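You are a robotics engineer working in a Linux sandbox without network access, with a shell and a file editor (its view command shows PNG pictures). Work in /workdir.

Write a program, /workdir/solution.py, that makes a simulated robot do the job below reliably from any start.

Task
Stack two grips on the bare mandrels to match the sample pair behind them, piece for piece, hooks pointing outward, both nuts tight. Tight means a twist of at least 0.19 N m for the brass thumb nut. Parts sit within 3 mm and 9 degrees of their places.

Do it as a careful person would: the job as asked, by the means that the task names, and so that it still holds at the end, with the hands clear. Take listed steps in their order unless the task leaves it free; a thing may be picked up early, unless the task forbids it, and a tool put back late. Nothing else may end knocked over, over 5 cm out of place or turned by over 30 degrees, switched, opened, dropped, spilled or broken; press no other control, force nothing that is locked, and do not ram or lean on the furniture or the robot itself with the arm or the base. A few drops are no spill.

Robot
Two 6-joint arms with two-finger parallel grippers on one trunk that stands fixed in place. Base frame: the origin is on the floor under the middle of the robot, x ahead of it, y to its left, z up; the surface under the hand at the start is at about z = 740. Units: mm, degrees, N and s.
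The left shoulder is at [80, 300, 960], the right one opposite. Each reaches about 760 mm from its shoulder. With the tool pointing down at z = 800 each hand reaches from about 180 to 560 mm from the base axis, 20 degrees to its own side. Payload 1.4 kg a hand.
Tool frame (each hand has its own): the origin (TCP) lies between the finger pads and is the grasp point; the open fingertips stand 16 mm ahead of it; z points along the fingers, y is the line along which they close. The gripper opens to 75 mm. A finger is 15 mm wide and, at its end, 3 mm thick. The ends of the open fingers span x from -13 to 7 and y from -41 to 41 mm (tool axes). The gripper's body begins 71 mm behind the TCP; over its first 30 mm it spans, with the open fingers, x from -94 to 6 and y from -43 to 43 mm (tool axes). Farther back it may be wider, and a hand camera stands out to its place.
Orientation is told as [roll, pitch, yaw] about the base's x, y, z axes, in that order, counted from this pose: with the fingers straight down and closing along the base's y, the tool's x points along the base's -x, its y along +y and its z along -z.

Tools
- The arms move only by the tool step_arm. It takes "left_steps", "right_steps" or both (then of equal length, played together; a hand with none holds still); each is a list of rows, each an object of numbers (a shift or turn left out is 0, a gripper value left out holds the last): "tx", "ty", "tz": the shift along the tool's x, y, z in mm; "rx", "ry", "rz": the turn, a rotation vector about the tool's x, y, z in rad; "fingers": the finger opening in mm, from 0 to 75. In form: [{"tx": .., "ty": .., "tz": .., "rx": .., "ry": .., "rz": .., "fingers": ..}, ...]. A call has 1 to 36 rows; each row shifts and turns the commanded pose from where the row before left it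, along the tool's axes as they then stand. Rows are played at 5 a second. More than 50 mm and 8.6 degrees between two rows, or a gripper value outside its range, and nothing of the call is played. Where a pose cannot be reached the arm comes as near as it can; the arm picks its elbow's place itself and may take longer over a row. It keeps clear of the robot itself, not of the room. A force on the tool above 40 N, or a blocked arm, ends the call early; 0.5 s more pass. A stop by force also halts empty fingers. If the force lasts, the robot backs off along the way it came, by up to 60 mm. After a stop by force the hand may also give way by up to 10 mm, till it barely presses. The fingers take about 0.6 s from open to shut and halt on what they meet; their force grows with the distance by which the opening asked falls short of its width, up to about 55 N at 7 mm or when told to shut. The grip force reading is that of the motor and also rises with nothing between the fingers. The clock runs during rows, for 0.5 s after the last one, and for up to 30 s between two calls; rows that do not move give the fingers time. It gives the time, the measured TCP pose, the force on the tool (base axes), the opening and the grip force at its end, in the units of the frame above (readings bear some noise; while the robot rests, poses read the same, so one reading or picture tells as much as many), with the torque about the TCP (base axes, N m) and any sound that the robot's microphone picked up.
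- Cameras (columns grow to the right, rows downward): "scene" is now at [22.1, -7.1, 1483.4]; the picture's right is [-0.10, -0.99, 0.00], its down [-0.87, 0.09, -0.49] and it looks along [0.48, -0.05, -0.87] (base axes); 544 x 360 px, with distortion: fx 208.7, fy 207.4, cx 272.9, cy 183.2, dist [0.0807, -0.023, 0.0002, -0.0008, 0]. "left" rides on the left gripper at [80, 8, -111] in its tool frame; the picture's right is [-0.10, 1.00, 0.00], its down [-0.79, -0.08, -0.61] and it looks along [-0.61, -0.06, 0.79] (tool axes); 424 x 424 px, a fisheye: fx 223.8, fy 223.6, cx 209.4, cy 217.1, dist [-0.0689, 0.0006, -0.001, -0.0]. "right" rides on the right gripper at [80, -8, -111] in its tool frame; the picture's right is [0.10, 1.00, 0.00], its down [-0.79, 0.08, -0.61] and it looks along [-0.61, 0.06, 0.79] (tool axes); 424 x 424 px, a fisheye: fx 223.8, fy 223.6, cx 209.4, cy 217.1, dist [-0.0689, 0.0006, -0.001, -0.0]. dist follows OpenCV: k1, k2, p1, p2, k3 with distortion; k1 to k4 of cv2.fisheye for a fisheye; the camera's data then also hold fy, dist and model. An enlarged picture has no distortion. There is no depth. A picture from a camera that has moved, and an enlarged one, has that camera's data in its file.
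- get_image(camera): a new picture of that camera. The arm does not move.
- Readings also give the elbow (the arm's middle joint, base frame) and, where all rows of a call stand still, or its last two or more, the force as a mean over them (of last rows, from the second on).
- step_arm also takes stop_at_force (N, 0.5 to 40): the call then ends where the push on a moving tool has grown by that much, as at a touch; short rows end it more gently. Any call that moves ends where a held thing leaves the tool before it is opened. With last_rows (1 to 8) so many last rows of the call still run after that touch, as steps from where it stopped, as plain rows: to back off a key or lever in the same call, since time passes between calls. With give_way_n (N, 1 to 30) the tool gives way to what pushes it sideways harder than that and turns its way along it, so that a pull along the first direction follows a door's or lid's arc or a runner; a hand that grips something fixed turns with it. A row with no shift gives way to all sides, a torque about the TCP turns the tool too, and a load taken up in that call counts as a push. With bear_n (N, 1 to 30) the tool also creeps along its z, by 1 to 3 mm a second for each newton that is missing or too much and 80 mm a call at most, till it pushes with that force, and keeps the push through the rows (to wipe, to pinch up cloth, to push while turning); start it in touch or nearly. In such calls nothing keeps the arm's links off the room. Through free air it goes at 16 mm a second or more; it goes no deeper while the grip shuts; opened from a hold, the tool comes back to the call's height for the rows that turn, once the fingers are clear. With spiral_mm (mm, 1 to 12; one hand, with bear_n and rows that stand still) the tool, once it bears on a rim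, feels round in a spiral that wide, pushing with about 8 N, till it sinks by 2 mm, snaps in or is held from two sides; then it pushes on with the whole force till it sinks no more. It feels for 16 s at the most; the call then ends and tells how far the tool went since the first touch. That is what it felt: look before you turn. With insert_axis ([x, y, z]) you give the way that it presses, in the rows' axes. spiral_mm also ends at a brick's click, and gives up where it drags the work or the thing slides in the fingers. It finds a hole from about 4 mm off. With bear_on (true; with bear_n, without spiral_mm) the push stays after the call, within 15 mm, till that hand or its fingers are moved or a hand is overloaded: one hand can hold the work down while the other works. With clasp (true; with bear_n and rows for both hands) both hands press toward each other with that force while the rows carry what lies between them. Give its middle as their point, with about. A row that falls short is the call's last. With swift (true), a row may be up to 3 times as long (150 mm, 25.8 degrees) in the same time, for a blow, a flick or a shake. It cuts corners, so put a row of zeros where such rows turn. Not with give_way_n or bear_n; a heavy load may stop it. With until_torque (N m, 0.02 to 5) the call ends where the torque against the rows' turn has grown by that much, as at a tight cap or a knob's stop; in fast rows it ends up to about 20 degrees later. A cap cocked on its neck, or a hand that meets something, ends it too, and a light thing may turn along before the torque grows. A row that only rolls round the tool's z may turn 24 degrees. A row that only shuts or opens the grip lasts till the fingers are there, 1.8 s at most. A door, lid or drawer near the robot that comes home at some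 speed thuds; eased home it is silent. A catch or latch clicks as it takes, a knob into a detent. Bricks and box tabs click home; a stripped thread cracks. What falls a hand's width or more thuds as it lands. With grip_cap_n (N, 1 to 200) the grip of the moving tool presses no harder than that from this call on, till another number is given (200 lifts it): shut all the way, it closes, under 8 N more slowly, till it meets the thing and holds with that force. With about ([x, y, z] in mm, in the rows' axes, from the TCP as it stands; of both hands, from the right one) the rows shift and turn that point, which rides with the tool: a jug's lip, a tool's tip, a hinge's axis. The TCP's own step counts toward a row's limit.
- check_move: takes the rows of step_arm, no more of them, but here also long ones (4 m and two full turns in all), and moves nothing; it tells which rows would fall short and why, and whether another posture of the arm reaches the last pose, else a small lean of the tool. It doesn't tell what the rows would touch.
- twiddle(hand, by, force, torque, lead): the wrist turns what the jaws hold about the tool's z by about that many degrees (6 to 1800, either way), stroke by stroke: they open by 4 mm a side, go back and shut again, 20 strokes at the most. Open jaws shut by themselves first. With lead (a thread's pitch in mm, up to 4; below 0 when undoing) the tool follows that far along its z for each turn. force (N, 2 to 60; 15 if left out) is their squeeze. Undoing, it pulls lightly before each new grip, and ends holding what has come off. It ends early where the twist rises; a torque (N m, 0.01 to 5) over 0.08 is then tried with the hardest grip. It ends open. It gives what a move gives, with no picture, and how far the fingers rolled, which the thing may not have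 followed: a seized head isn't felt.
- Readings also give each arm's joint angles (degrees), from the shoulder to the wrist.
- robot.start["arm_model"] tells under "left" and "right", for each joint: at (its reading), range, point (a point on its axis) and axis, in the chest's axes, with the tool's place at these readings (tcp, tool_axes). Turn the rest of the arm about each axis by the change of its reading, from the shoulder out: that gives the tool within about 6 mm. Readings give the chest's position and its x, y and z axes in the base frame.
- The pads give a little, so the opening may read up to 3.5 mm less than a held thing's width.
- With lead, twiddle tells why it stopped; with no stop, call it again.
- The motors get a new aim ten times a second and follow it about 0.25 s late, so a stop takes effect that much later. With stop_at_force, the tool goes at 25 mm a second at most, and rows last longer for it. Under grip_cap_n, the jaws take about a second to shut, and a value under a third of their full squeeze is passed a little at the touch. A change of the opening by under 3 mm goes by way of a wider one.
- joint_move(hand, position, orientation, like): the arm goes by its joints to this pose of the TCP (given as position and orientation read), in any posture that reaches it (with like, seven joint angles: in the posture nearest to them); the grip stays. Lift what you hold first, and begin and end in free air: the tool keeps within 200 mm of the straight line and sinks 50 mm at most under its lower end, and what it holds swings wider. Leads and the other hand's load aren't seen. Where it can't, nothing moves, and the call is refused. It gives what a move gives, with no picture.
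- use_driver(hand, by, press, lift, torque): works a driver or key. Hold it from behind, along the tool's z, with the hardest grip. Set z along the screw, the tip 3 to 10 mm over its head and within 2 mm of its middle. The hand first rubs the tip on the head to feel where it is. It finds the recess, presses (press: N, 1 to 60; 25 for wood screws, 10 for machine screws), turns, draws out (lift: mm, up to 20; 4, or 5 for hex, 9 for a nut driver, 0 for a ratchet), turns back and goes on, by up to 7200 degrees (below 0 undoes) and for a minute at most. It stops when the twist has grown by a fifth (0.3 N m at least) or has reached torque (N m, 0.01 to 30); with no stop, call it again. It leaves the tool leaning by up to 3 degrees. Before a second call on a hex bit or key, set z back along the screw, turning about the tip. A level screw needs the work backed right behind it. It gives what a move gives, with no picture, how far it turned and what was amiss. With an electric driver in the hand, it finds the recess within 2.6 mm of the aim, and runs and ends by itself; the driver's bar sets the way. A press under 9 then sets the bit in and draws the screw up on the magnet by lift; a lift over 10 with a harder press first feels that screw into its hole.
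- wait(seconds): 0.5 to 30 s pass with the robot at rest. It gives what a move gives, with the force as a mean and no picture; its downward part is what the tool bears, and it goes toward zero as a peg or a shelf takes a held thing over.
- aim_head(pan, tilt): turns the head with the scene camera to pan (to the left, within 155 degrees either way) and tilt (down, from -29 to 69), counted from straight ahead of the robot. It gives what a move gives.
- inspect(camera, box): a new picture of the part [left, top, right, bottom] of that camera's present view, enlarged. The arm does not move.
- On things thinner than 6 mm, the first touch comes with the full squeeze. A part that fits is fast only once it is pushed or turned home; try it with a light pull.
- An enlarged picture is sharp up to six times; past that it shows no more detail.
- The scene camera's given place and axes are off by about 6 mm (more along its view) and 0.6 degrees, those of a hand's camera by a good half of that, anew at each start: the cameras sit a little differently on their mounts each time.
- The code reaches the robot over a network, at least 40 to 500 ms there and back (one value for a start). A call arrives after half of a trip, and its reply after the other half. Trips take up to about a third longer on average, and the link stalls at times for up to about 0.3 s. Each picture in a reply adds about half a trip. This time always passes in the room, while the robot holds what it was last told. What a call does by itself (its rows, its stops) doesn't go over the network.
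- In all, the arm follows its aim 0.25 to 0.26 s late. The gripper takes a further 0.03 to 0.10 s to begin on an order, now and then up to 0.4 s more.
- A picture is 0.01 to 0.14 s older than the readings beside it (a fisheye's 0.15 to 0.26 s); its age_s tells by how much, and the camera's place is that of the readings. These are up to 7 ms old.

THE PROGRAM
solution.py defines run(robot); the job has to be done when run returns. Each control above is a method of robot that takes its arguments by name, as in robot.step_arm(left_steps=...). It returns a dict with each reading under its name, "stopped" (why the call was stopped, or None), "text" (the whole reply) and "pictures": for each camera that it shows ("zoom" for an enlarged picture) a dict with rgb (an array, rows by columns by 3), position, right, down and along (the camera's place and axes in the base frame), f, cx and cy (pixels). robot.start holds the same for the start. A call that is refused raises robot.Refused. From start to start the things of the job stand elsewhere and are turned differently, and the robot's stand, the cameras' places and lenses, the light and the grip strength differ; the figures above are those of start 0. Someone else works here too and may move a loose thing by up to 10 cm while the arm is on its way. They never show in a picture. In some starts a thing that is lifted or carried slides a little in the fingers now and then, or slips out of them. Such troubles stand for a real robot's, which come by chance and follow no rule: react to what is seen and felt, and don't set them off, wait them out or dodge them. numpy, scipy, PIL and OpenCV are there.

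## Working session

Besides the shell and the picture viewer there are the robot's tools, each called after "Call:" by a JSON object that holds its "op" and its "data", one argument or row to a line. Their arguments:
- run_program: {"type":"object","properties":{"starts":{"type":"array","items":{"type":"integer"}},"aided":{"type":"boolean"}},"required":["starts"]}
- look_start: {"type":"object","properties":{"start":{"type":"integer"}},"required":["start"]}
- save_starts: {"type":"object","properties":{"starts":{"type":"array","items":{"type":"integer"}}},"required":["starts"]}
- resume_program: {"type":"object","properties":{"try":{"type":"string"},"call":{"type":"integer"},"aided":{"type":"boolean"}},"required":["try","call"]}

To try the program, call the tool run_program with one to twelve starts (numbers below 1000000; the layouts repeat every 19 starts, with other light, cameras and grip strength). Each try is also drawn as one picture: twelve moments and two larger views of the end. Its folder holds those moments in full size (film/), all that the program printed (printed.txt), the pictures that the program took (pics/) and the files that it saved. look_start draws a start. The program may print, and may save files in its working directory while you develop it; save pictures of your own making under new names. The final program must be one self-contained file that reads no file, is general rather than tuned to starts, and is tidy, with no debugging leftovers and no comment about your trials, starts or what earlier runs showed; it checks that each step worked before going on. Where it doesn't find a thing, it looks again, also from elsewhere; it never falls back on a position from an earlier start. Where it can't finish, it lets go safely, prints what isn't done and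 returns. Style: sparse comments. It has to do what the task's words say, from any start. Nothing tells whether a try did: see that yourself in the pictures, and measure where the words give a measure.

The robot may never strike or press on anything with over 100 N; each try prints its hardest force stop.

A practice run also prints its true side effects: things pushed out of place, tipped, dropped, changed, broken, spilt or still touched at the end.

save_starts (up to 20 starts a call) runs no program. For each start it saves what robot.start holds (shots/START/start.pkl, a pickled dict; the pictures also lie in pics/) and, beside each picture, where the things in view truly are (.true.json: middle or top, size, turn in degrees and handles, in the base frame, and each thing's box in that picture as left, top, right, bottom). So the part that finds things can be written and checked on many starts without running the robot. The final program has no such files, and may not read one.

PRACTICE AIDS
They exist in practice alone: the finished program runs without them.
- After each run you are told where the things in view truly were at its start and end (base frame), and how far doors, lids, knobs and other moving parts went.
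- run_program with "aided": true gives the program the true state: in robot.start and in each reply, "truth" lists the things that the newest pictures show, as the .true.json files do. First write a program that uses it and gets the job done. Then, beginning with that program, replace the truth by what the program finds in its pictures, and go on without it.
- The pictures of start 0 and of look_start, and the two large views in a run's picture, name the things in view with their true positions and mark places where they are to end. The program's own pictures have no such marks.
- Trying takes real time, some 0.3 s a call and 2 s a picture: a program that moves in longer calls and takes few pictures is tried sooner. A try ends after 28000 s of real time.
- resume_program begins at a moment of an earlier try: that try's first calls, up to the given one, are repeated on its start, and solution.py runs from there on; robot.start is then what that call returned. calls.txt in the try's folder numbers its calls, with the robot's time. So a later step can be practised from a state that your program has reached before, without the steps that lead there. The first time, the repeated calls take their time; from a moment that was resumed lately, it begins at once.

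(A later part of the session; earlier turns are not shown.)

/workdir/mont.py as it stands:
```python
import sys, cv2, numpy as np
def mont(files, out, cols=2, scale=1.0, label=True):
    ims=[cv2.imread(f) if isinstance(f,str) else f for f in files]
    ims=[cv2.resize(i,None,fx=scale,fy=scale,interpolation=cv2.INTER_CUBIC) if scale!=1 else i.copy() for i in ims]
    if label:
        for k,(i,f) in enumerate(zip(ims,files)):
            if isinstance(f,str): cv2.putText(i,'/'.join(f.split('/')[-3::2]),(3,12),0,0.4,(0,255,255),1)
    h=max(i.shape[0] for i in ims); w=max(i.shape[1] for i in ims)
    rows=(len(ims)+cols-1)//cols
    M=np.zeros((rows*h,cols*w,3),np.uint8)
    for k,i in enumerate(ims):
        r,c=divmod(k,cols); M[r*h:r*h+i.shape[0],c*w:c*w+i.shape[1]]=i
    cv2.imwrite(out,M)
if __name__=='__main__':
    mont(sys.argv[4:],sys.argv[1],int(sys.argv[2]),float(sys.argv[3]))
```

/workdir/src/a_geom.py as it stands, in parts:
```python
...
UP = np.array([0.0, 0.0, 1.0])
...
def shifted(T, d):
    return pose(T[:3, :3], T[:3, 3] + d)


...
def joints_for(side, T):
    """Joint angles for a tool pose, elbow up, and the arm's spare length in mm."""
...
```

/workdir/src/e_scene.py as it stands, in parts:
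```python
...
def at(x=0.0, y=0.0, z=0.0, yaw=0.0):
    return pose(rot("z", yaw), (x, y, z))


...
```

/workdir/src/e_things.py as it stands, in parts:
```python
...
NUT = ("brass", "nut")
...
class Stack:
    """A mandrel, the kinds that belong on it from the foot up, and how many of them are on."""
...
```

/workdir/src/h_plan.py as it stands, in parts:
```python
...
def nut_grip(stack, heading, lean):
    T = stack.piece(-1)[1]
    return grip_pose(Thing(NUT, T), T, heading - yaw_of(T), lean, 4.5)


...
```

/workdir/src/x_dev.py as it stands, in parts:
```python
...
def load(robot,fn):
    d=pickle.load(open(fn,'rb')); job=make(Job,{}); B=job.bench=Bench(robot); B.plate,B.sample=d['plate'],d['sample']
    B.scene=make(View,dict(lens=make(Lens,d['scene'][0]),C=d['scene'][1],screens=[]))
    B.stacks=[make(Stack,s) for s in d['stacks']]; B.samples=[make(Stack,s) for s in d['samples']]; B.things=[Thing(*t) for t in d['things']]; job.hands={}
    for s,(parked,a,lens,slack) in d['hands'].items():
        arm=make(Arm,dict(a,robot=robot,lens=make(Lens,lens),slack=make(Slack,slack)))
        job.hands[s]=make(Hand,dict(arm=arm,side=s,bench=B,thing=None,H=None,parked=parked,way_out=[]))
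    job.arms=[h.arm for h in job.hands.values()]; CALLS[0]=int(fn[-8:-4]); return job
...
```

Call:
{"op": "run_program", "data": {
  "starts": [0,3,5],
  "aided": true
}}

```text
start 0: the program ran to its end; ended at 758 s after 393 calls; force stops 0; side effects: none; picture: runs/021_start0/film.png
truly, at the start (base frame, mm): brass ferrule middle [578.0, 14.0, 748.0], turned 123.0 degrees; black horn ring middle [673.0, -214.0, 744.0], turned -156.0 degrees; white bone ring middle [550.0, -107.0, 744.0], turned 37.0 degrees; dark grip block middle [399.0, -75.0, 760.0], turned 84.0 degrees; white bone ring middle [345.0, -464.0, 744.0], turned 78.0 degrees; black horn ring middle [292.0, 237.0, 744.0], turned -147.0 degrees; dark hooked pommel middle [396.0, 93.0, 756.0], turned -99.0 degrees; brass end ring middle [334.0, -386.0, 744.0], turned -64.0 degrees; steel ferrule middle [450.0, 367.0, 748.0], turned -29.0 degrees; red resin ring middle [566.0, -250.0, 744.0], turned 12.0 degrees; pale grip block middle [557.0, 262.0, 754.0], turned -148.0 degrees; black horn ring middle [429.0, -176.0, 744.0], turned 177.0 degrees; pale grip block middle [355.0, -4.0, 754.0], turned 156.0 degrees; red resin ring middle [308.0, -294.0, 744.0], turned 115.0 degrees; pale hooked pommel middle [560.0, 380.0, 756.0], turned 64.0 degrees; brass thumb nut middle [438.0, -340.0, 746.0], turned 30.0 degrees
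truly, at the end (base frame, mm): brass ferrule middle [578.0, 14.0, 748.0], turned 123.0 degrees; black horn ring middle [673.0, -214.0, 744.0], turned -156.0 degrees; white bone ring middle [550.0, -107.0, 744.0], turned 37.0 degrees; dark grip block middle [399.0, -75.0, 760.0], turned 84.0 degrees; white bone ring middle [345.0, -464.0, 744.0], turned 78.0 degrees; black horn ring middle [292.0, 237.0, 744.0], turned -147.0 degrees; dark hooked pommel middle [396.0, 93.0, 756.0], turned -99.0 degrees; brass end ring middle [334.0, -386.0, 744.0], turned -64.0 degrees; steel ferrule middle [450.0, 367.0, 748.0], turned -29.0 degrees; red resin ring middle [566.0, -250.0, 744.0], turned 12.0 degrees; pale grip block middle [557.0, 262.0, 754.0], turned -148.0 degrees; black horn ring middle [429.0, -176.0, 744.0], turned 177.0 degrees; pale grip block middle [355.0, -4.0, 754.0], turned 156.0 degrees; red resin ring middle [308.0, -294.0, 744.0], turned 115.0 degrees; pale hooked pommel middle [560.0, 380.0, 756.0], turned 64.0 degrees; brass thumb nut middle [495.0, -60.0, 890.0], turned 105.0 degrees

start 3: the program crashed; ended at 668 s after 240 calls; force stops 11, the hardest at 40 N; side effects: none; picture: runs/021_start3/film.png
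truly, at the start (base frame, mm): brass ferrule middle [480.0, 327.0, 748.0], turned -134.0 degrees; black horn ring middle [598.0, -328.0, 744.0], turned -4.0 degrees; white bone ring middle [287.0, 253.0, 744.0], turned -46.0 degrees; dark grip block middle [311.0, -324.0, 760.0], turned -66.0 degrees; white bone ring middle [260.0, -137.0, 744.0], turned -91.0 degrees; black horn ring middle [491.0, 394.0, 744.0], turned 149.0 degrees; dark hooked pommel middle [355.0, 148.0, 756.0], turned -78.0 degrees; brass end ring middle [702.0, -253.0, 744.0], turned 25.0 degrees; steel ferrule middle [626.0, 348.0, 748.0], turned -33.0 degrees; red resin ring middle [386.0, 17.0, 744.0], turned 23.0 degrees; pale grip block middle [557.0, 325.0, 754.0], turned 101.0 degrees; black horn ring middle [607.0, -96.0, 744.0], turned -43.0 degrees; pale grip block middle [640.0, 235.0, 754.0], turned 53.0 degrees; red resin ring middle [585.0, 34.0, 744.0], turned -46.0 degrees; pale hooked pommel middle [559.0, 158.0, 756.0], turned 43.0 degrees; brass thumb nut middle [508.0, -199.0, 746.0], turned -52.0 degrees
truly, at the end (base frame, mm): brass ferrule middle [480.0, 327.0, 748.0], turned -134.0 degrees; black horn ring middle [598.0, -328.0, 744.0], turned -4.0 degrees; white bone ring middle [287.0, 253.0, 744.0], turned -46.0 degrees; dark grip block middle [311.0, -324.0, 760.0], turned -66.0 degrees; white bone ring middle [260.0, -137.0, 744.0], turned -91.0 degrees; black horn ring middle [491.0, 394.0, 744.0], turned 149.0 degrees; dark hooked pommel middle [355.0, 148.0, 756.0], turned -78.0 degrees; brass end ring middle [702.0, -253.0, 744.0], turned 25.0 degrees; steel ferrule middle [626.0, 348.0, 748.0], turned -33.0 degrees; red resin ring middle [386.0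, 17.0, 744.0], turned 23.0 degrees; pale grip block middle [557.0, 325.0, 754.0], turned 101.0 degrees; black horn ring middle [607.0, -96.0, 744.0], turned -43.0 degrees; pale grip block middle [640.0, 235.0, 754.0], turned 53.0 degrees; red resin ring middle [585.0, 34.0, 744.0], turned -46.0 degrees; pale hooked pommel middle [559.0, 158.0, 756.0], turned 43.0 degrees; brass thumb nut middle [495.0, -10.0, 896.0], turned 8.0 degrees
Trouble: the right arm stopped: it fell short.
Trouble: the right arm stopped: it fell short.
Trouble: the right arm stopped: it fell short.
Trouble: the right arm stopped: it fell short.
Trouble: the right arm stopped: it fell short.
Trouble: the right arm stopped: it fell short.
Trouble: the right arm stopped: it fell short.
Trouble: the right arm stopped: stopped in row 1 (right hand): the force on the tool passed its limit at 40 N (the readings are from after the stop); the commanded pose is now the measured one.
Trouble: the right arm stopped: it fell short.
Trouble: the right arm stopped: it fell short.
Trouble: the right arm stopped: it fell short.
Trouble: the right arm stopped: it fell short.
Trouble: the right arm stopped: it fell short.
Trouble: the right arm stopped: it fell short.
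Trouble: the right arm stopped: it fell short.
Trouble: the right arm stopped: it fell short.
Trouble: the right arm stopped: it fell short.
Trouble: the right arm stopped: it fell short.
Trouble: the right arm stopped: it fell short.
Trouble: the right arm stopped: it fell short.
Trouble: the right arm stopped: it fell short.
Trouble: the right arm stopped: it fell short.
Trouble: the right arm stopped: it fell short.
Trouble: the right arm stopped: it fell short.
Trouble: the right arm stopped: it fell short.
Traceback (most recent call last):
  File "solution.py", line 1979, in run
    job.work()
    ~~~~~~~~^^
  File "solution.py", line 1872, in work
    self.use()
    ~~~~~~~~^^
  File "solution.py", line 1756, in use
    hand.park()
    ~~~~~~~~~^^
  File "solution.py", line 1525, in park
    self.travel(park_pose(self.side))
    ~~~~~~~~~~~^^^^^^^^^^^^^^^^^^^^^^
  File "solution.py", line 1521, in travel
    self.sure("it fell short" if arm.lag > 16 else None)
    ~~~~~~~~~^^^^^^^^^^^^^^^^^^^^^^^^^^^^^^^^^^^^^^^^^^^
  File "solution.py", line 1501, in sure
    raise Trouble(f"the {self.side} arm stopped: {stop}")
<run_path>.Trouble: the right arm stopped: it fell short

start 5: the program ran to its end; ended at 1125 s after 536 calls; force stops 0; side effects: none; picture: runs/021_start5/film.png
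truly, at the start (base frame, mm): brass ferrule middle [328.0, 225.0, 748.0], turned -109.0 degrees; black horn ring middle [459.0, -186.0, 744.0], turned -77.0 degrees; white bone ring middle [417.0, 393.0, 744.0], turned 66.0 degrees; dark grip block middle [544.0, -226.0, 760.0], turned 51.0 degrees; white bone ring middle [657.0, -157.0, 744.0], turned 143.0 degrees; black horn ring middle [552.0, 63.0, 744.0], turned 168.0 degrees; dark hooked pommel middle [740.0, 324.0, 756.0], turned -89.0 degrees; brass end ring middle [551.0, -150.0, 744.0], turned 115.0 degrees; steel ferrule middle [392.0, 72.0, 748.0], turned 113.0 degrees; red resin ring middle [360.0, 9.0, 744.0], turned 18.0 degrees; pale grip block middle [281.0, 6.0, 754.0], turned -2.0 degrees; black horn ring middle [359.0, -261.0, 744.0], turned -22.0 degrees; pale grip block middle [525.0, 136.0, 754.0], turned 101.0 degrees; red resin ring middle [514.0, -383.0, 744.0], turned 175.0 degrees; pale hooked pommel middle [625.0, 63.0, 756.0], turned -8.0 degrees; brass thumb nut middle [592.0, -358.0, 746.0], turned 156.0 degrees
truly, at the end (base frame, mm): brass ferrule middle [328.0, 225.0, 748.0], turned -109.0 degrees; black horn ring middle [459.0, -186.0, 744.0], turned -77.0 degrees; white bone ring middle [417.0, 393.0, 744.0], turned 66.0 degrees; dark grip block middle [544.0, -226.0, 760.0], turned 51.0 degrees; white bone ring middle [657.0, -157.0, 744.0], turned 143.0 degrees; black horn ring middle [552.0, 63.0, 744.0], turned 168.0 degrees; dark hooked pommel middle [740.0, 324.0, 756.0], turned -89.0 degrees; brass end ring middle [551.0, -150.0, 744.0], turned 115.0 degrees; steel ferrule middle [392.0, 72.0, 748.0], turned 113.0 degrees; red resin ring middle [360.0, 9.0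, 744.0], turned 18.0 degrees; pale grip block middle [281.0, 6.0, 754.0], turned -2.0 degrees; black horn ring middle [359.0, -261.0, 744.0], turned -22.0 degrees; pale grip block middle [525.0, 136.0, 754.0], turned 101.0 degrees; red resin ring middle [514.0, -383.0, 744.0], turned 175.0 degrees; pale hooked pommel middle [625.0, 63.0, 756.0], turned -8.0 degrees; brass thumb nut middle [495.0, -60.0, 890.0], turned -129.0 degrees
Trouble: the nut is not between the fingers.
Trouble: the brass nut is not where it was.
Trouble: the brass nut is not where it was.
```

```bash
cd /workdir && grep -v "play\|held\|fixture" runs/021_start0/log.txt | cut -c1-190 | sed -n 2,200p | awk 'NR<45 || /SCREW|THREAD|sink|sunk|piece|!!/' | head -100
```

```text
  27   54.8 STEP real 60 [0, 0]
  27   54.8 PICK right brass nut [ 446.9 -351.2] 0 (345, 25, 3.5, 0) 10 way (array([ 0.,  0., 12.]), array([ 0. ,  0. , 36.3]))
  29   62.1    see brass nut True 0.49 off [-6.1  0.4  1.1 -0.3  0.3  0. ] -> [-3.2  0.3  0.1] d0007
  31   63.4    see brass nut True 0.47 off [-1.1  0.5  1.1 -0.2  0.7  0. ] -> [-1.   0.4  0. ] d0008
  36   69.1 THREAD brass nut right
  47   81.1    sink from [ -0.3  -0.3   0.    0.1  -0.1 165. ]
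  48   83.1    sunk True [  0.3   0.4 -10.7   0.7  -1.1 164.9]
  48   83.1    let go [503.2 -67.3 889.3]
  51   87.1    piece ('brass', 'nut') 0.8 0.59 len 112 [ 0.8 -0.4  0.8  0.   0.  -0. ] d0017
  51   87.1    threaded True
  51   87.1 STEP real 94 [0, 1]
  51   87.1 SCREW right right (25, 100, -40)
  55   92.3    piece ('brass', 'nut') 0.5 0.62 len 94 [ 0.7 -0.5  0.5 -0.   0.1  0. ] d0019
  75  140.0    piece ('brass', 'nut') 0.6 0.56 len 92 [ 0.7 -0.5  0.6 -0.   0.1 -0.1] d0020
  93  185.3    piece ('brass', 'nut') 1.1 0.56 len 88 [ 0.4 -0.5  1.1 -0.   0.1 -0.1] d0021
 111  232.1    piece ('brass', 'nut') -0.3 0.54 len 75 [ 0.9 -0.7 -0.3 -0.   0.1  0.1] d0022
 127  276.3    piece ('brass', 'nut') 1.7 0.55 len 77 [ 0.7 -0.   1.7 -0.   0.1 -0. ] d0023
 146  322.6    piece ('brass', 'nut') 1.4 0.56 len 77 [ 1.  -0.3  1.4 -0.   0.1  0. ] d0024
 155  347.9    !! None stopped in row 13 (right hand): the torque grew by the amount asked; the commanded pose is now the measured one
 161  356.5 TQ 1 turned 0.2 M [ 1. -5. 23.] F [-1.6 -0.6  0.9] grip 31.3 24.0 None None
 161  356.5 t: 356.5
left_position: [-4.3, 631.2, 982.4]
left_orientation: [0.4, -12.7, 98.5]
left_wrist_force: [-0.1, 0.2, 0.3]
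left_wrist_torque: [-0.01, 0.0, 0.0]
left_grip_width: 74.8
left_gripper_force: 0.1
left_joint angles: [-100.8, 12.0, 0.0, 89.8, 65.4, 89.9, -2.2]
left_elbow: [47.8, 374.0, 1216.2]
right_position: [493.9, -64.6, 903.6]
right_orientation: [0.6, -26.8, 75.4]
right_wrist_force: [-1.6, -0.6, 0.9]
right_wrist_torque: [0.01, -0.05, 0.23]
right_grip_width: 24.0
right_gripper_force: 31.3
right_joint angles: [25.1, 42.3, 0.0, 64.4, 55.9, 69.3, -47.2]
right_elbow: [241.1, -214.9, 1154.2]
right joints allow a turn about the tool's z of: [170.0, -70.0]
chest position: [-0.1, 0.1, 960.0]
chest axes: [[1.0, 0.0, 0.0], [0.0, 1.0, 0.0], [0.0, 0.0, 1.0]]
head pan, tilt: [0.0, 58.0]
 162  357.3 TQ 2 turned 0.3 M [ 3.  7. 35.] F [8.8 2.1 1.7] grip 32.0 24.0 None None
 163  358.1 TQ 3 turned 1.3 M [ 1.  2. 21.] F [5.2 0.2 1.8] grip 31.4 24.0 None None
 164  358.9 TQ 4 turned 2.1 M [ 0. -8. 27.] F [ 1.  -0.4  0.5] grip 32.1 24.0 None None
 235  448.1 THREAD brass nut left
 245  456.9    sink from [-0.4 -0.5  2.2 -0.1  0.2  0.1]
 246  458.9    sunk True [ -0.2   0.7 -10.9  -0.7   0.6   0. ]
 249  462.1    piece ('brass', 'nut') 0.4 0.56 len 111 [-0.9  1.4  0.4 -0.2 -0.1  0.1] d0039
 249  462.1 SCREW left left (20, 45, -100)
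 253  467.0    piece ('brass', 'nut') 0.7 0.65 len 91 [ 0.2  1.8  0.7 -0.1 -0.1 -0.1] d0041
 270  510.7    piece ('brass', 'nut') -3.8 0.40 len 80 [-0.3  0.6 -3.8 -0.1 -0.   0.1] d0042
 286  553.7    piece ('brass', 'nut') -4.5 0.38 len 75 [ 0.1  0.4 -4.5 -0.  -0.   0.1] d0043
 305  599.0    piece ('brass', 'nut') -4.1 0.40 len 75 [-0.1  0.6 -4.1 -0.1 -0.   0.2] d0044
 322  643.2    piece ('brass', 'nut') -4.5 0.37 len 74 [ 0.5  0.6 -4.5 -0.  -0.   0. ] d0045
 338  687.5    piece ('brass', 'nut') -4.3 0.38 len 72 [ 0.   0.5 -4.3 -0.  -0.   0.2] d0046
```

```bash
cd /workdir && grep -n "SCREW" runs/021_start3/log.txt; awk '/SCREW/{f=1} f' runs/021_start3/log.txt | cut -c1-170 | head -50
```

```text
47:  51   96.3 SCREW right right (30, 105, -35)
60:  63  113.2 SCREW right right (30, 105, -35)
68:  73  143.3 SCREW right right (30, 105, -35)
76:  83  173.1 SCREW right right (30, 105, -35)
84:  93  202.8 SCREW right right (30, 105, -35)
92: 103  233.3 SCREW right right (30, 105, -35)
106: 114  264.1 SCREW right right (30, 105, -35)
119: 127  298.1 SCREW right right (30, 105, -35)
127: 137  327.9 SCREW right right (30, 105, -35)
135: 147  358.3 SCREW right right (30, 105, -35)
148: 159  391.0 SCREW right right (30, 105, -35)
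156: 169  421.2 SCREW right right (30, 105, -35)
164: 179  451.6 SCREW right right (30, 105, -35)
177: 192  487.2 SCREW right right (30, 105, -35)
190: 205  522.5 SCREW right right (30, 105, -35)
203: 218  562.3 SCREW right right (30, 105, -35)
212: 227  594.9 SCREW right right (30, 105, -35)
221: 237  631.0 SCREW right right (30, 105, -35)
  51   96.3 SCREW right right (30, 105, -35)
  52   99.5       play r 8 T [533.3   4.  955. ] lag [35.9 22.  16.8] [ 5.3 -9.6 -0. ] F [-9.3 -3.6 -4.7] Mz -0.02 w 41.9
  52   99.5 TROUBLE the right arm stopped: it fell short
  52   99.5    let go [533.5  16.8 933.2]
  53  101.5    !! None stopped in row 2 (right hand): the force on the tool passed its limit at 40 N (the readings are from after the stop); the commanded pose is now the
  53  101.5       play r 2 T [556.3  17.6 971.6] lag [0. 0. 0.] [0. 0. 0.] F [10.3  4.4  1.5] Mz 0.02 w 59.6
  54  109.4       play r 34 T [  -3.2 -619.  1006.4] lag [-7.6 -2.9 26.6] [-0.5  0.8  0.2] F [ 1.2  6.1 -4.1] Mz 0.00 w 59.6
  54  109.4 TROUBLE the right arm stopped: it fell short
  54  109.4    let go [  -3.3 -622.1  981.3]
  55  110.8       play r 2 T [  -3.9 -619.  1006.5] lag [-8.4 -2.9 26.8] [-0.8  0.9  0.1] F [ 1.  -1.   0.1] Mz -0.03 w 74.7
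  57  113.2       play r 3 T [   2.6 -612.6  978.6] lag [-2.   2.5 -1.6] [ 0.5  0.2 -0.2] F [-1.3 -4.4  2.4] Mz 0.02 w 74.7
  63  113.2 SURVEY 16 [('pale pommel', 548, 146, 100), ('dark long block', 312, -327, 66), ('black ring', 488, 387, 51), ('dark pommel', 351, 156, 50), ('red ring', 386, 
  63  113.2 STEP real 125 [0, 1]
  63  113.2 SCREW right right (30, 105, -35)
  64  132.4       play r 31 T [518.6  -5.  949.5] lag [21.7 13.3 10.2] [ 3.5 -6.3 -0.4] F [-11.8  -5.5  -6.5] Mz -0.01 w 42.7
  64  132.4 TROUBLE the right arm stopped: it fell short
  64  132.4    let go [517.6   7.1 927.3]
  65  134.2       play r 2 T [538.5   2.7 946.9] lag [41.5 20.8  9.1] [  5.7 -10.4  -0.3] F [-33.1 -15.1 -15.6] Mz 0.00 w 60.7
  67  143.3       play r 33 T [   6.1 -614.2  978.6] lag [ 1.6  0.9 -1.5] [ 0.3 -0.4  0.5] F [-0.8 -3.1  1.9] Mz 0.00 w 60.8
  73  143.3 SURVEY 16 [('pale pommel', 548, 146, 100), ('dark long block', 312, -327, 66), ('black ring', 488, 387, 51), ('dark pommel', 351, 156, 49), ('red ring', 386, 
  73  143.3 STEP real 155 [0, 1]
  73  143.3 SCREW right right (30, 105, -35)
  74  162.5       play r 31 T [534.6   0.6 953.6] lag [37.4 18.6 15.4] [ 4.9 -9.6 -0.4] F [-9.4 -4.2 -6.3] Mz 0.00 w 41.5
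  74  162.5 TROUBLE the right arm stopped: it fell short
  74  162.5    let go [534.9  13.2 931.7]
  75  163.9       play r 2 T [538.5   3.9 948.9] lag [41.4 21.9 11.2] [  6.  -10.6  -0.2] F [-30.5 -15.3 -14.7] Mz 0.04 w 59.8
  77  173.1       play r 33 T [   4.5 -613.7  979.9] lag [ 0.   1.5 -0.2] [ 0.3 -0.4  0.2] F [ 0.9  0.7 -2. ] Mz 0.05 w 59.7
  83  173.1 SURVEY 16 [('pale pommel', 548, 146, 100), ('dark long block', 312, -327, 66), ('black ring', 488, 387, 51), ('dark pommel', 351, 156, 50), ('red ring', 386, 
  83  173.1 STEP real 184 [0, 1]
  83  173.1 SCREW right right (30, 105, -35)
  84  192.3       play r 31 T [529.7   1.6 957. ] lag [32.4 19.6 18.7] [ 5.2 -9.2 -0.2] F [-12.1  -4.3  -6.8] Mz -0.03 w 42.8
  84  192.3 TROUBLE the right arm stopped: it fell short
  84  192.3    let go [529.7  14.3 935.1]
  85  193.7       play r 2 T [532.3   2.6 938. ] lag [35.5 20.9 -0.4] [ 4.7 -8.4 -0.3] F [-25.2 -11.7 -14.2] Mz -0.01 w 60.9
  87  202.8       play r 33 T [   5.7 -615.7  978.9] lag [ 1.3 -0.6 -1.2] [ 0.2 -0.3  0.2] F [-0.1 -4.   1.5] Mz -0.02 w 60.9
  93  202.8 SURVEY 16 [('pale pommel', 548, 146, 100), ('dark long block', 312, -327, 66), ('black ring', 488, 387, 51), ('dark pommel', 351, 156, 49), ('red ring', 386, 
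  93  202.8 STEP real 213 [0, 1]
  93  202.8 SCREW right right (30, 105, -35)
  94  222.8       play r 31 T [533.3  -4.  955.3] lag [36.2 13.9 17. ] [ 5.  -9.2 -0.6] F [-11.7  -4.4  -5.4] Mz -0.08 w 41.7
  94  222.8 TROUBLE the right arm stopped: it fell short
  94  222.8    let go [533.5   8.6 933.5]
  95  224.3       play r 2 T [534.7  -1.  937.3] lag [38.  17.2 -1.1] [ 4.6 -8.7 -0.2] F [-36.2 -17.5 -17.6] Mz 0.04 w 59.6
  97  233.3       play r 33 T [   6. -616.  980.] lag [ 1.6 -0.8 -0.1] [ 0.1 -0.2  0.4] F [ 1.7  4.2 -3. ] Mz 0.07 w 59.6
 103  233.3 SURVEY 16 [('pale pommel', 548, 146, 100), ('dark long block', 312, -327, 66), ('black ring', 488, 387, 51), ('dark pommel', 351, 156, 49), ('red ring', 386, 
 103  233.3 STEP real 243 [0, 1]
 103  233.3 SCREW right right (30, 105, -35)
 104  252.8       play r 31 T [535.7   1.1 954.9] lag [38.4 19.  16.7] [ 5.2 -9.7 -0.5] F [-10.   -3.9  -4.7] Mz -0.03 w 41.5
 104  252.8 TROUBLE the right arm stopped: it fell short
 104  252.8    let go [536.1  13.8 933. ]
 105  254.2    !! None stopped in row 2 (right hand): the force on the tool passed its limit at 40 N (the readings are from after the stop); the commanded pose is now the
```

```bash
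cd /workdir && sed -n 50,56p runs/021_start3/calls.txt | cut -c1-200; cat > k22.py <<'EOF'
from dev import *
import pickle
d=pickle.load(open('/dev/null','rb')) if 0 else None
st=Stack(at(497,46,756,0),'right',[NUT]); st.seat=lambda k:128; st.nut_gap=6
print(st.foot[:3,3])
for h in (105,95,85,75,0,-35):
  for z in (0,30):
    G=shifted(nut_grip(st,h,30),z*UP); print(h,z,G[:3,3],joints_for('right',G))
EOF
export OMP_NUM_THREADS=1; python3 k22.py; sed -n 38,48p runs/021_start3/log.txt | cut -c1-170; ls runs/021_start3/film; grep -n "TQ" runs/021_start0/log.txt | cut -c1-150 | sed -n 4,50p; grep  "TQ" runs/021_start5/log.txt | cut -c1-130 | head -90
```

```text
50 96.3 s step_arm
51 96.7 s inspect
52 99.5 s step_arm
53 101.5 s step_arm
54 109.4 s step_arm
55 110.8 s step_arm
56 111.8 s joint_move
[497. -14. 756.]
105 0 [498.48 -19.53 911.61] (array([ 27.76,  66.57,  17.24,  88.92,  60.81, -75.34]), 0.23821333027217406)
105 30 [498.48 -19.53 941.61] (array([ 27.76,  65.24,  13.76,  93.73,  60.81, -75.34]), -11.604438031983818)
95 0 [497.5  -19.7  911.61] (array([ 28.07,  54.24,  41.43,  71.58,  62.61, -63.81]), 14.967894366902954)
95 30 [497.5  -19.7  941.61] (array([ 28.07,  58.76,  25.83,  82.67,  62.61, -63.81]), 2.857248380197575)
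85 0 [496.5  -19.7  911.61] (array([ 28.56,  48.63,  52.03,  61.64,  65.38, -52.55]), 28.50906045257483)
85 30 [496.5  -19.7  941.61] (array([ 28.56,  50.09,  42.53,  69.68,  65.38, -52.55]), 16.171125500183393)
75 0 [495.52 -19.53 911.61] (array([ 29.21,  44.71,  59.36,  54.01,  69.  , -41.68]), 40.3089314547762)
75 30 [495.52 -19.53 941.61] (array([ 29.21,  45.28,  51.54,  61.26,  69.  , -41.68]), 27.78656631900867)
0 0 [491.27 -14.   911.61] (array([ 36.52,  42.23,  63.97,  48.91, 107.31,  32.67]), 48.738676474728436)
0 30 [491.27 -14.   941.61] (array([ 36.52,  42.39,  56.88,  55.84, 107.31,  32.67]), 36.09142834801071)
-35 0 [492.31 -10.72 911.61] (array([ 38.55,  59.8 ,  30.7 ,  80.22, 118.66,  71.18]), 5.6283532466861175)
-35 30 [492.31 -10.72 941.61] (array([ 38.55,  65.02,  13.76,  91.93, 118.66,  71.18]), -6.3149576547317565)
  47   89.0    sink from [ -0.8  -1.2   2.4   0.1   0.8 150.2]
  48   92.5       play r 8 T [490.3 -23.  909.4] lag [-2.4 -1.6  8.7] [-0.1 -0.3  0. ] F [2.5 1.1 4.5] Mz 0.00 w 23.5
  48   92.5    sunk True [ -0.7  -2.7 -13.4   1.2   0.  150.1]
  48   92.5    let go [492.3 -12.1 886.6]
  49   93.9       play r 2 T [491.1 -22.4 904.4] lag [-1.5 -1.   3.6] [-0.3  0.  -0. ] F [ 0.2 -0.1  0.1] Mz -0.01 w 41.9
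  50   96.3       play r 8 T [494.4 -22.  951.7] lag [1.3 1.2 3.7] [ 0.5 -0.4  0.1] F [-2.4 -1.8 -1.6] Mz 0.03 w 41.9
  51   96.3    piece ('brass', 'nut') -1.4 0.38 len 99 [-0.2 -0.9 -1.4  0.  -0.   0.1] d0017
  51   96.3    threaded True
  51   96.3 STEP real 96 [0, 1]
  51   96.3 SCREW right right (30, 105, -35)
  52   99.5       play r 8 T [533.3   4.  955. ] lag [35.9 22.  16.8] [ 5.3 -9.6 -0. ] F [-9.3 -3.6 -4.7] Mz -0.02 w 41.9
00_0s.png
01_21s.png
02_61s.png
03_86s.png
04_117s.png
05_153s.png
06_205s.png
07_268s.png
08_336s.png
09_421s.png
10_558s.png
11_668s.png
186: 164  358.9 TQ 4 turned 2.1 M [ 0. -8. 27.] F [ 1.  -0.4  0.5] grip 32.1 24.0 None None
188: 165  359.7 TQ 5 turned 3.6 M [-4. 12. 40.] F [7.8 2.6 1.7] grip 31.5 24.0 None None
190: 166  360.5 TQ 6 turned 4.3 M [ 9. -5. 35.] F [-6.5 -4.3 -0.5] grip 31.3 24.0 None None
192: 167  361.3 TQ 7 turned 5.2 M [ 1. -8. 30.] F [ 1.9 -0.9  0.8] grip 31.7 24.0 None None
194: 168  362.1 TQ 8 turned 6.4 M [ 3.  6. 26.] F [4.2 0.4 1.4] grip 31.5 23.9 None None
196: 169  362.9 TQ 9 turned 7.2 M [ 7.  2. 33.] F [-0.3 -0.8 -0.1] grip 31.7 23.9 None None
198: 170  363.7 TQ 10 turned 8.2 M [ 4.  6. 35.] F [ 0.5 -1.1  1.3] grip 31.7 24.0 None None
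200: 171  364.5 TQ 11 turned 9.3 M [ 8. -3. 35.] F [-3.8 -4.5 -0.1] grip 31.8 23.9 None None
202: 172  365.3 TQ 12 turned 10.0 M [ 5.  4. 32.] F [ 1.3 -0.3  0.4] grip 31.2 24.0 None None
204: 173  366.1 TQ 13 turned 11.2 M [-1. 12. 32.] F [2.  0.8 0.6] grip 31.9 24.0 None None
206: 174  367.0 TQ 14 turned 12.4 M [ 0.  7. 29.] F [3.5 0.1 1.4] grip 32.2 24.0 None None
208: 175  367.8 TQ 15 turned 13.3 M [-1. 10. 41.] F [-4.9 -3.3 -0.8] grip 32.0 24.0 None None
210: 176  368.6 TQ 16 turned 14.2 M [-2. 10. 43.] F [9.4 3.2 2.4] grip 32.5 24.1 None None
212: 177  369.5 TQ 17 turned 15.4 M [-1.  4. 39.] F [-3.7 -1.7 -0.3] grip 32.4 24.1 None None
214: 178  370.3 TQ 18 turned 16.6 M [-3.  2. 31.] F [3.  0.4 3.1] grip 32.5 24.1 None None
216: 179  371.1 TQ 19 turned 17.5 M [-7. 17. 22.] F [6.3 2.2 1.6] grip 32.3 23.8 None None
218: 180  371.9 TQ 20 turned 18.6 M [-6.  4. 22.] F [2.4 0.6 0.2] grip 32.0 23.8 None None
220: 181  372.8 TQ 21 turned 19.5 M [ 1.  6. 26.] F [2.8 0.3 1. ] grip 31.9 23.8 None None
222: 182  373.6 TQ 22 turned 20.6 M [-4.  3. 22.] F [-1.2 -0.6  1.9] grip 31.5 23.7 None None
224: 183  374.4 TQ 23 turned 21.8 M [ 0.  6. 20.] F [3.7 1.3 1.1] grip 30.8 23.7 None None
226: 184  375.2 TQ 24 turned 22.9 M [ 0.  1. 22.] F [1.5 0.3 0. ] grip 31.6 23.7 None None
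228: 185  376.0 TQ 25 turned 23.5 M [-4.  9. 24.] F [ 1.2 -0.1  0.8] grip 31.0 23.6 None None
230: 186  376.8 TQ 26 turned 24.7 M [-1.  0. 22.] F [ 0.7 -0.5  0. ] grip 30.5 23.6 None None
232: 187  377.7 TQ 27 turned 25.7 M [14.  7. 24.] F [-4.8 -2.9 -0.1] grip 30.6 23.5 None None
234: 188  378.5 TQ 28 turned 26.8 M [-3. 15. 25.] F [7.6 3.7 2.6] grip 30.0 23.5 None None
236: 189  379.3 TQ 29 turned 27.6 M [-3. 12. 26.] F [5.2 0.6 0.7] grip 29.8 23.5 None None
238: 190  380.1 TQ 30 turned 28.3 M [-1.  4. 27.] F [2.4 1.  0.9] grip 30.6 23.5 None None
240: 191  380.9 TQ 31 turned 28.9 M [  8. -14.  36.] F [-5.3 -3.6  0.2] grip 30.6 23.5 None None
242: 192  381.7 TQ 32 turned 29.8 M [ 16. -19.  19.] F [-8.8 -4.1  0.2] grip 30.5 23.5 None None
244: 193  382.5 TQ 33 turned 30.5 M [  1. -11.  37.] F [ 1.1 -1.  -0.4] grip 30.8 23.5 None None
246: 194  383.4 TQ 34 turned 31.5 M [-1. 13. 35.] F [ 3.  -0.7  0.8] grip 30.2 23.5 None None
248: 195  384.2 TQ 35 turned 32.1 M [ 0.  7. 33.] F [ 1.4 -0.9  0.6] grip 30.4 23.5 None None
250: 196  385.0 TQ 36 turned 33.0 M [ 4.  5. 39.] F [ 0.7 -0.1 -0.6] grip 30.9 23.5 None None
252: 197  385.9 TQ 37 turned 34.5 M [ 1. -9. 37.] F [-0.1 -1.2 -0.1] grip 30.7 23.6 None None
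254: 198  386.7 TQ 38 turned 35.7 M [-6. 20. 34.] F [7.  2.5 1.2] grip 31.1 23.6 None None
256: 199  387.5 TQ 39 turned 36.5 M [-4. 13. 41.] F [5.6 1.5 0.9] grip 31.1 23.6 None None
258: 200  388.5 TQ 40 turned 37.7 M [12.  4. 49.] F [-3.9 -4.6  0.1] grip 30.7 23.7 None None
423: 350  714.0 TQ 1 turned 0.4 M [8. 2. 6.] F [-3.8  3.8  0.5] grip 55.6 23.5 None None
446: 351  714.8 TQ 2 turned 1.0 M [13.  7. 22.] F [-3.   1.5  0. ] grip 54.9 23.5 None None
448: 352  715.6 TQ 3 turned 1.9 M [22. 38. 28.] F [ 9.6 -6.8  3.3] grip 55.4 23.5 None None
450: 353  716.4 TQ 4 turned 2.5 M [19. 15. 18.] F [ 2.5 -1.8  1.6] grip 54.6 23.5 None None
452: 354  717.2 TQ 5 turned 3.3 M [ -1. -10.  23.] F [ 4.9 -4.6  0.4] grip 54.8 23.5 None None
454: 355  718.1 TQ 6 turned 4.7 M [-12. -33.  27.] F [-9.5  5.6  0.6] grip 54.9 23.5 None None
456: 356  718.9 TQ 7 turned 5.3 M [ 5. -2. 26.] F [ 1.8 -1.9  2.4] grip 54.9 23.5 None None
458: 357  719.8 TQ 8 turned 6.3 M [ -6. -18.  36.] F [-9.6  6.5 -0.1] grip 55.2 23.5 None None
460: 358  720.6 TQ 9 turned 7.4 M [-1. -3. 30.] F [ 3.1 -1.5  1.9] grip 55.3 23.5 None None
462: 359  721.4 TQ 10 turned 8.4 M [-17. -32.  32.] F [-8.7  6.4  0.3] grip 54.7 23.5 None None
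 259  527.1 TQ 1 turned 0.3 M [-2. 20. 10.] F [5.6 2.6 3.4] grip 32.2 24.0 None None
 260  528.2 TQ 2 turned 0.6 M [ 1. 10. 18.] F [ 1.9 -0.6  1.6] grip 31.9 24.0 None None
 261  529.2 TQ 3 turned 1.2 M [ 2.  2. 21.] F [-3.8 -1.6 -0.1] grip 31.8 24.0 None None
 262  530.3 TQ 4 turned 2.0 M [14. -1. 34.] F [-5.8 -2.9 -0.2] grip 32.5 24.0 None None
 263  531.3 TQ 5 turned 2.9 M [10. -3. 35.] F [ 0.9 -0.7  0. ] grip 32.1 24.0 None None
 264  532.3 TQ 6 turned 4.3 M [-13.   4.  12.] F [8.5 3.3 3.3] grip 32.1 24.0 None None
 265  533.4 TQ 7 turned 5.1 M [ 2. -6. 26.] F [2.8 0.2 2.7] grip 32.8 24.0 None None
 266  534.5 TQ 8 turned 6.2 M [ 4. -3. 24.] F [-1.5 -1.5  0.7] grip 32.5 24.0 None None
 267  535.5 TQ 9 turned 7.3 M [ 2.  6. 40.] F [7.5 2.3 4.4] grip 33.3 24.0 None None
 268  536.5 TQ 10 turned 8.0 M [ 1. -9. 24.] F [1.  0.6 1.4] grip 32.1 24.0 None None
 269  537.6 TQ 11 turned 9.2 M [ 3.  6. 26.] F [3.5 1.  1.9] grip 32.1 24.0 None None
 270  538.6 TQ 12 turned 10.4 M [-10.   5.  35.] F [9.6 3.6 3. ] grip 33.4 24.0 None None
 271  539.6 TQ 13 turned 10.9 M [ 2.  2. 30.] F [ 1.8 -0.8  1.8] grip 32.3 24.0 None None
 272  540.7 TQ 14 turned 12.1 M [ 2.  6. 38.] F [ 3.1 -0.1  2.8] grip 32.0 24.0 None None
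 273  541.7 TQ 15 turned 12.7 M [ 4. -2. 34.] F [2.2 0.4 1.7] grip 32.4 24.0 None None
 274  542.9 TQ 16 turned 13.7 M [  2. -10.  29.] F [ 1.6 -0.3 -0.7] grip 33.1 24.0 None None
 275  544.0 TQ 17 turned 14.7 M [ -5. -16.  42.] F [-6.4 -3.8 -0.2] grip 33.0 24.1 None None
 276  545.0 TQ 18 turned 15.2 M [ -5. -10.  42.] F [-1.4 -0.6  1.7] grip 33.0 24.1 None None
 277  546.0 TQ 19 turned 16.2 M [-1. 11. 48.] F [9.5 3.1 2.9] grip 33.2 24.0 None None
 278  547.0 TQ 20 turned 17.1 M [-3. -1. 42.] F [4.4 1.3 1.2] grip 33.7 24.0 None None
 279  548.0 TQ 21 turned 18.0 M [-3. -6. 38.] F [ 1.8 -0.1  1. ] grip 33.9 24.0 None None
 280  549.0 TQ 22 turned 19.3 M [-3.  4. 42.] F [ 2.3 -0.3  1.4] grip 33.7 24.0 None None
 281  550.0 TQ 23 turned 20.5 M [-7.  6. 31.] F [6.8 2.  4.5] grip 33.9 24.1 None None
 282  551.1 TQ 24 turned 21.1 M [ 0.  0. 39.] F [2.1 0.2 1.4] grip 33.5 24.1 None None
 283  552.1 TQ 25 turned 22.2 M [-4.  2. 35.] F [2.4 0.7 1.2] grip 34.7 24.1 None None
 284  553.1 TQ 26 turned 23.3 M [-6. -3. 34.] F [2.4 0.2 0.9] grip 34.2 24.1 None None
 285  554.2 TQ 27 turned 24.4 M [ 8. -1. 39.] F [5.7 2.  0.3] grip 34.8 24.1 None None
 286  555.2 TQ 28 turned 25.6 M [ 2. -2. 33.] F [-1.9 -2.3 -0.3] grip 34.0 24.1 None None
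 287  556.2 TQ 29 turned 26.6 M [ 1. -2. 29.] F [1.6 0.5 2.4] grip 34.1 24.1 None None
 288  557.3 TQ 30 turned 27.8 M [-1.  4. 28.] F [-1.8 -1.   0.1] grip 33.4 24.0 None None
 289  558.3 TQ 31 turned 28.8 M [-5.  0. 29.] F [-2.7 -1.1  0. ] grip 33.4 24.0 None None
 290  559.3 TQ 32 turned 30.0 M [-1.  3. 23.] F [ 1.2 -0.1  1.3] grip 34.4 24.0 None None
 291  560.4 TQ 33 turned 31.4 M [  1. -11.  22.] F [-0.6  0.   1.2] grip 33.0 23.6 None None
 292  561.4 TQ 34 turned 32.5 M [ -2. -11.  16.] F [6.5 2.5 0.1] grip 33.2 23.6 None None
 293  562.4 TQ 35 turned 33.7 M [  0. -10.  20.] F [ 0.1 -0.2  0.9] grip 32.7 23.5 None None
 294  563.5 TQ 36 turned 34.5 M [ 2. -7. 23.] F [-3.  -2.5  0. ] grip 32.7 23.5 None None
 295  564.5 TQ 37 turned 35.5 M [  3. -15.  24.] F [-5.1 -2.4 -0.4] grip 32.6 23.5 None None
 296  565.5 TQ 38 turned 36.1 M [ 6. -9. 29.] F [-8.  -4.4 -0.5] grip 32.2 23.5 None None
 297  566.5 TQ 39 turned 36.7 M [  8. -11.  30.] F [4.8 2.3 0.3] grip 32.4 23.5 None None
 298  567.5 TQ 40 turned 37.8 M [-14.   0.  42.] F [8.  3.4 2.2] grip 32.3 23.5 None None
 493 1071.3 TQ 1 turned 0.2 M [ 7. -8. 16.] F [-4.8  2.8  0. ] grip 54.4 23.6 None None
 494 1072.3 TQ 2 turned 0.5 M [-10.  -3.  21.] F [ 1.7 -2.2  0.9] grip 55.6 23.6 None None
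 495 1073.3 TQ 3 turned 1.4 M [-4. 14. 26.] F [ 0.4 -2.4  1. ] grip 54.6 23.6 None None
 496 1074.3 TQ 4 turned 2.1 M [-16.   8.  28.] F [-1.5 -0.3  0.6] grip 55.0 23.6 None None
 497 1075.3 TQ 5 turned 2.7 M [-1. 20. 38.] F [ 7.7 -6.4  1.4] grip 54.8 23.6 None None
 498 1076.4 TQ 6 turned 3.8 M [-17. -18.  31.] F [ 1.6 -2.   1.2] grip 55.0 23.6 None None
 499 1077.4 TQ 7 turned 4.9 M [-24. -16.  31.] F [ 1.2 -1.5  1.2] grip 55.3 23.6 None None
 500 1078.4 TQ 8 turned 5.9 M [-11.  -6.  33.] F [ 3.4 -4.5  0.6] grip 55.8 23.6 None None
 501 1079.4 TQ 9 turned 7.1 M [-20. -23.  37.] F [-2.5 -0.3  1.3] grip 55.2 23.6 None None
 502 1080.5 TQ 10 turned 8.1 M [10. 11. 25.] F [ 2.4 -3.3  1.7] grip 55.3 23.6 None None
 503 1081.5 TQ 11 turned 8.9 M [-17.  -5.  27.] F [ 1.9 -2.3  1.1] grip 55.3 23.6 None None
 504 1082.5 TQ 12 turned 9.9 M [-12.   4.  36.] F [ 3.4 -3.9  1.4] grip 55.1 23.6 None None
 505 1083.6 TQ 13 turned 10.4 M [-12. -24.  54.] F [-3.9  0.   1. ] grip 54.9 23.6 None None
 506 1084.7 TQ 14 turned 10.4 M [13.  4. 58.] F [ 2.5 -4.3  3.9] grip 55.2 23.6 None None
 507 1085.7 TQ 15 turned 11.0 M [12.  3. 62.] F [ 1.6 -4.5  1.3] grip 54.8 23.6 None None
 508 1086.7 TQ 16 turned 11.6 M [ 9.  0. 68.] F [ 1.7 -3.5  0.9] grip 55.2 23.6 None None
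 509 1087.7 TQ 17 turned 12.6 M [-2.  4. 85.] F [ 6.1 -7.5  0.8] grip 55.0 23.6 None None
 510 1088.8 TQ 18 turned 13.4 M [-7.  1. 65.] F [ 1.1 -2.   1.3] grip 55.5 23.6 None None
 511 1089.8 TQ 19 turned 14.4 M [ 9.  5. 74.] F [ 0.9 -3.4  1.3] grip 54.8 23.6 None None
 512 1090.9 TQ 20 turned 15.2 M [ 2. -4. 67.] F [-3.2 -0.4  0.4] grip 55.1 23.7 None None
 513 1091.9 TQ 21 turned 16.3 M [-2.  1. 71.] F [ 1.3 -2.8  0.8] grip 55.8 23.7 None None
 514 1092.9 TQ 22 turned 17.3 M [-1.  4. 70.] F [ 1.7 -2.9  1.4] grip 54.7 23.7 None None
 515 1093.9 TQ 23 turned 18.8 M [ 9.  5. 57.] F [ 1.2 -3.   1.2] grip 55.2 23.9 None None
 516 1095.1 TQ 24 turned 19.6 M [ 3.  3. 62.] F [ 1.5 -3.5  0.3] grip 55.5 23.9 None None
 517 1096.1 TQ 25 turned 20.9 M [-3.  0. 54.] F [ 1.2 -2.8  1.3] grip 54.9 23.9 None None
 518 1097.2 TQ 26 turned 21.9 M [ -8. -10.  54.] F [-4.4  0.8  0. ] grip 54.9 23.9 None None
 519 1098.2 TQ 27 turned 23.0 M [ 5.  5. 55.] F [ 1.4 -2.7  0.7] grip 54.9 23.9 None None
 520 1099.2 TQ 28 turned 24.0 M [ 7. 22. 50.] F [ 5.2 -5.4  1.7] grip 54.6 23.8 None None
 521 1100.3 TQ 29 turned 25.4 M [-3. -7. 59.] F [ 1.2 -2.5  0.3] grip 55.3 23.8 None None
 522 1101.3 TQ 30 turned 26.2 M [11.  0. 58.] F [-2.9 -0.5  0.1] grip 55.5 23.7 None None
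 523 1102.3 TQ 31 turned 27.7 M [ 6.  3. 38.] F [ 2.3 -2.9 -0.1] grip 55.1 23.7 None None
 524 1103.5 TQ 32 turned 28.8 M [-2. -8. 52.] F [-6.1  0.9  0.9] grip 55.1 23.7 None None
 525 1104.5 TQ 33 turned 30.0 M [-6. -7. 42.] F [-1.8 -0.6 -0.6] grip 54.9 23.5 None None
 526 1105.8 TQ 34 turned 30.6 M [ 19. -12.  47.] F [-2.5 -1.3  0. ] grip 54.9 23.5 None None
 527 1106.8 TQ 35 turned 31.6 M [ 4.  5. 43.] F [ 2.5 -2.6  0.4] grip 54.9 23.5 None None
 528 1107.9 TQ 36 turned 32.5 M [ 1. 13. 52.] F [ 4.7 -4.  -0.8] grip 55.4 23.5 None None
 529 1108.9 TQ 37 turned 33.0 M [ 3.  7. 67.] F [ 0.8 -3.1  1.5] grip 54.9 23.5 None None
 530 1109.9 TQ 38 turned 33.9 M [-16. -15.  59.] F [-6.8  2.5 -0.2] grip 54.3 23.5 None None
 531 1110.9 TQ 39 turned 34.2 M [ 7.  1. 67.] F [ 4.2 -4.1 -0.5] grip 55.4 23.5 None None
 532 1111.9 TQ 40 turned 35.3 M [ 4.  6. 66.] F [ 2.3 -3.   0. ] grip 54.8 23.5 None None
```

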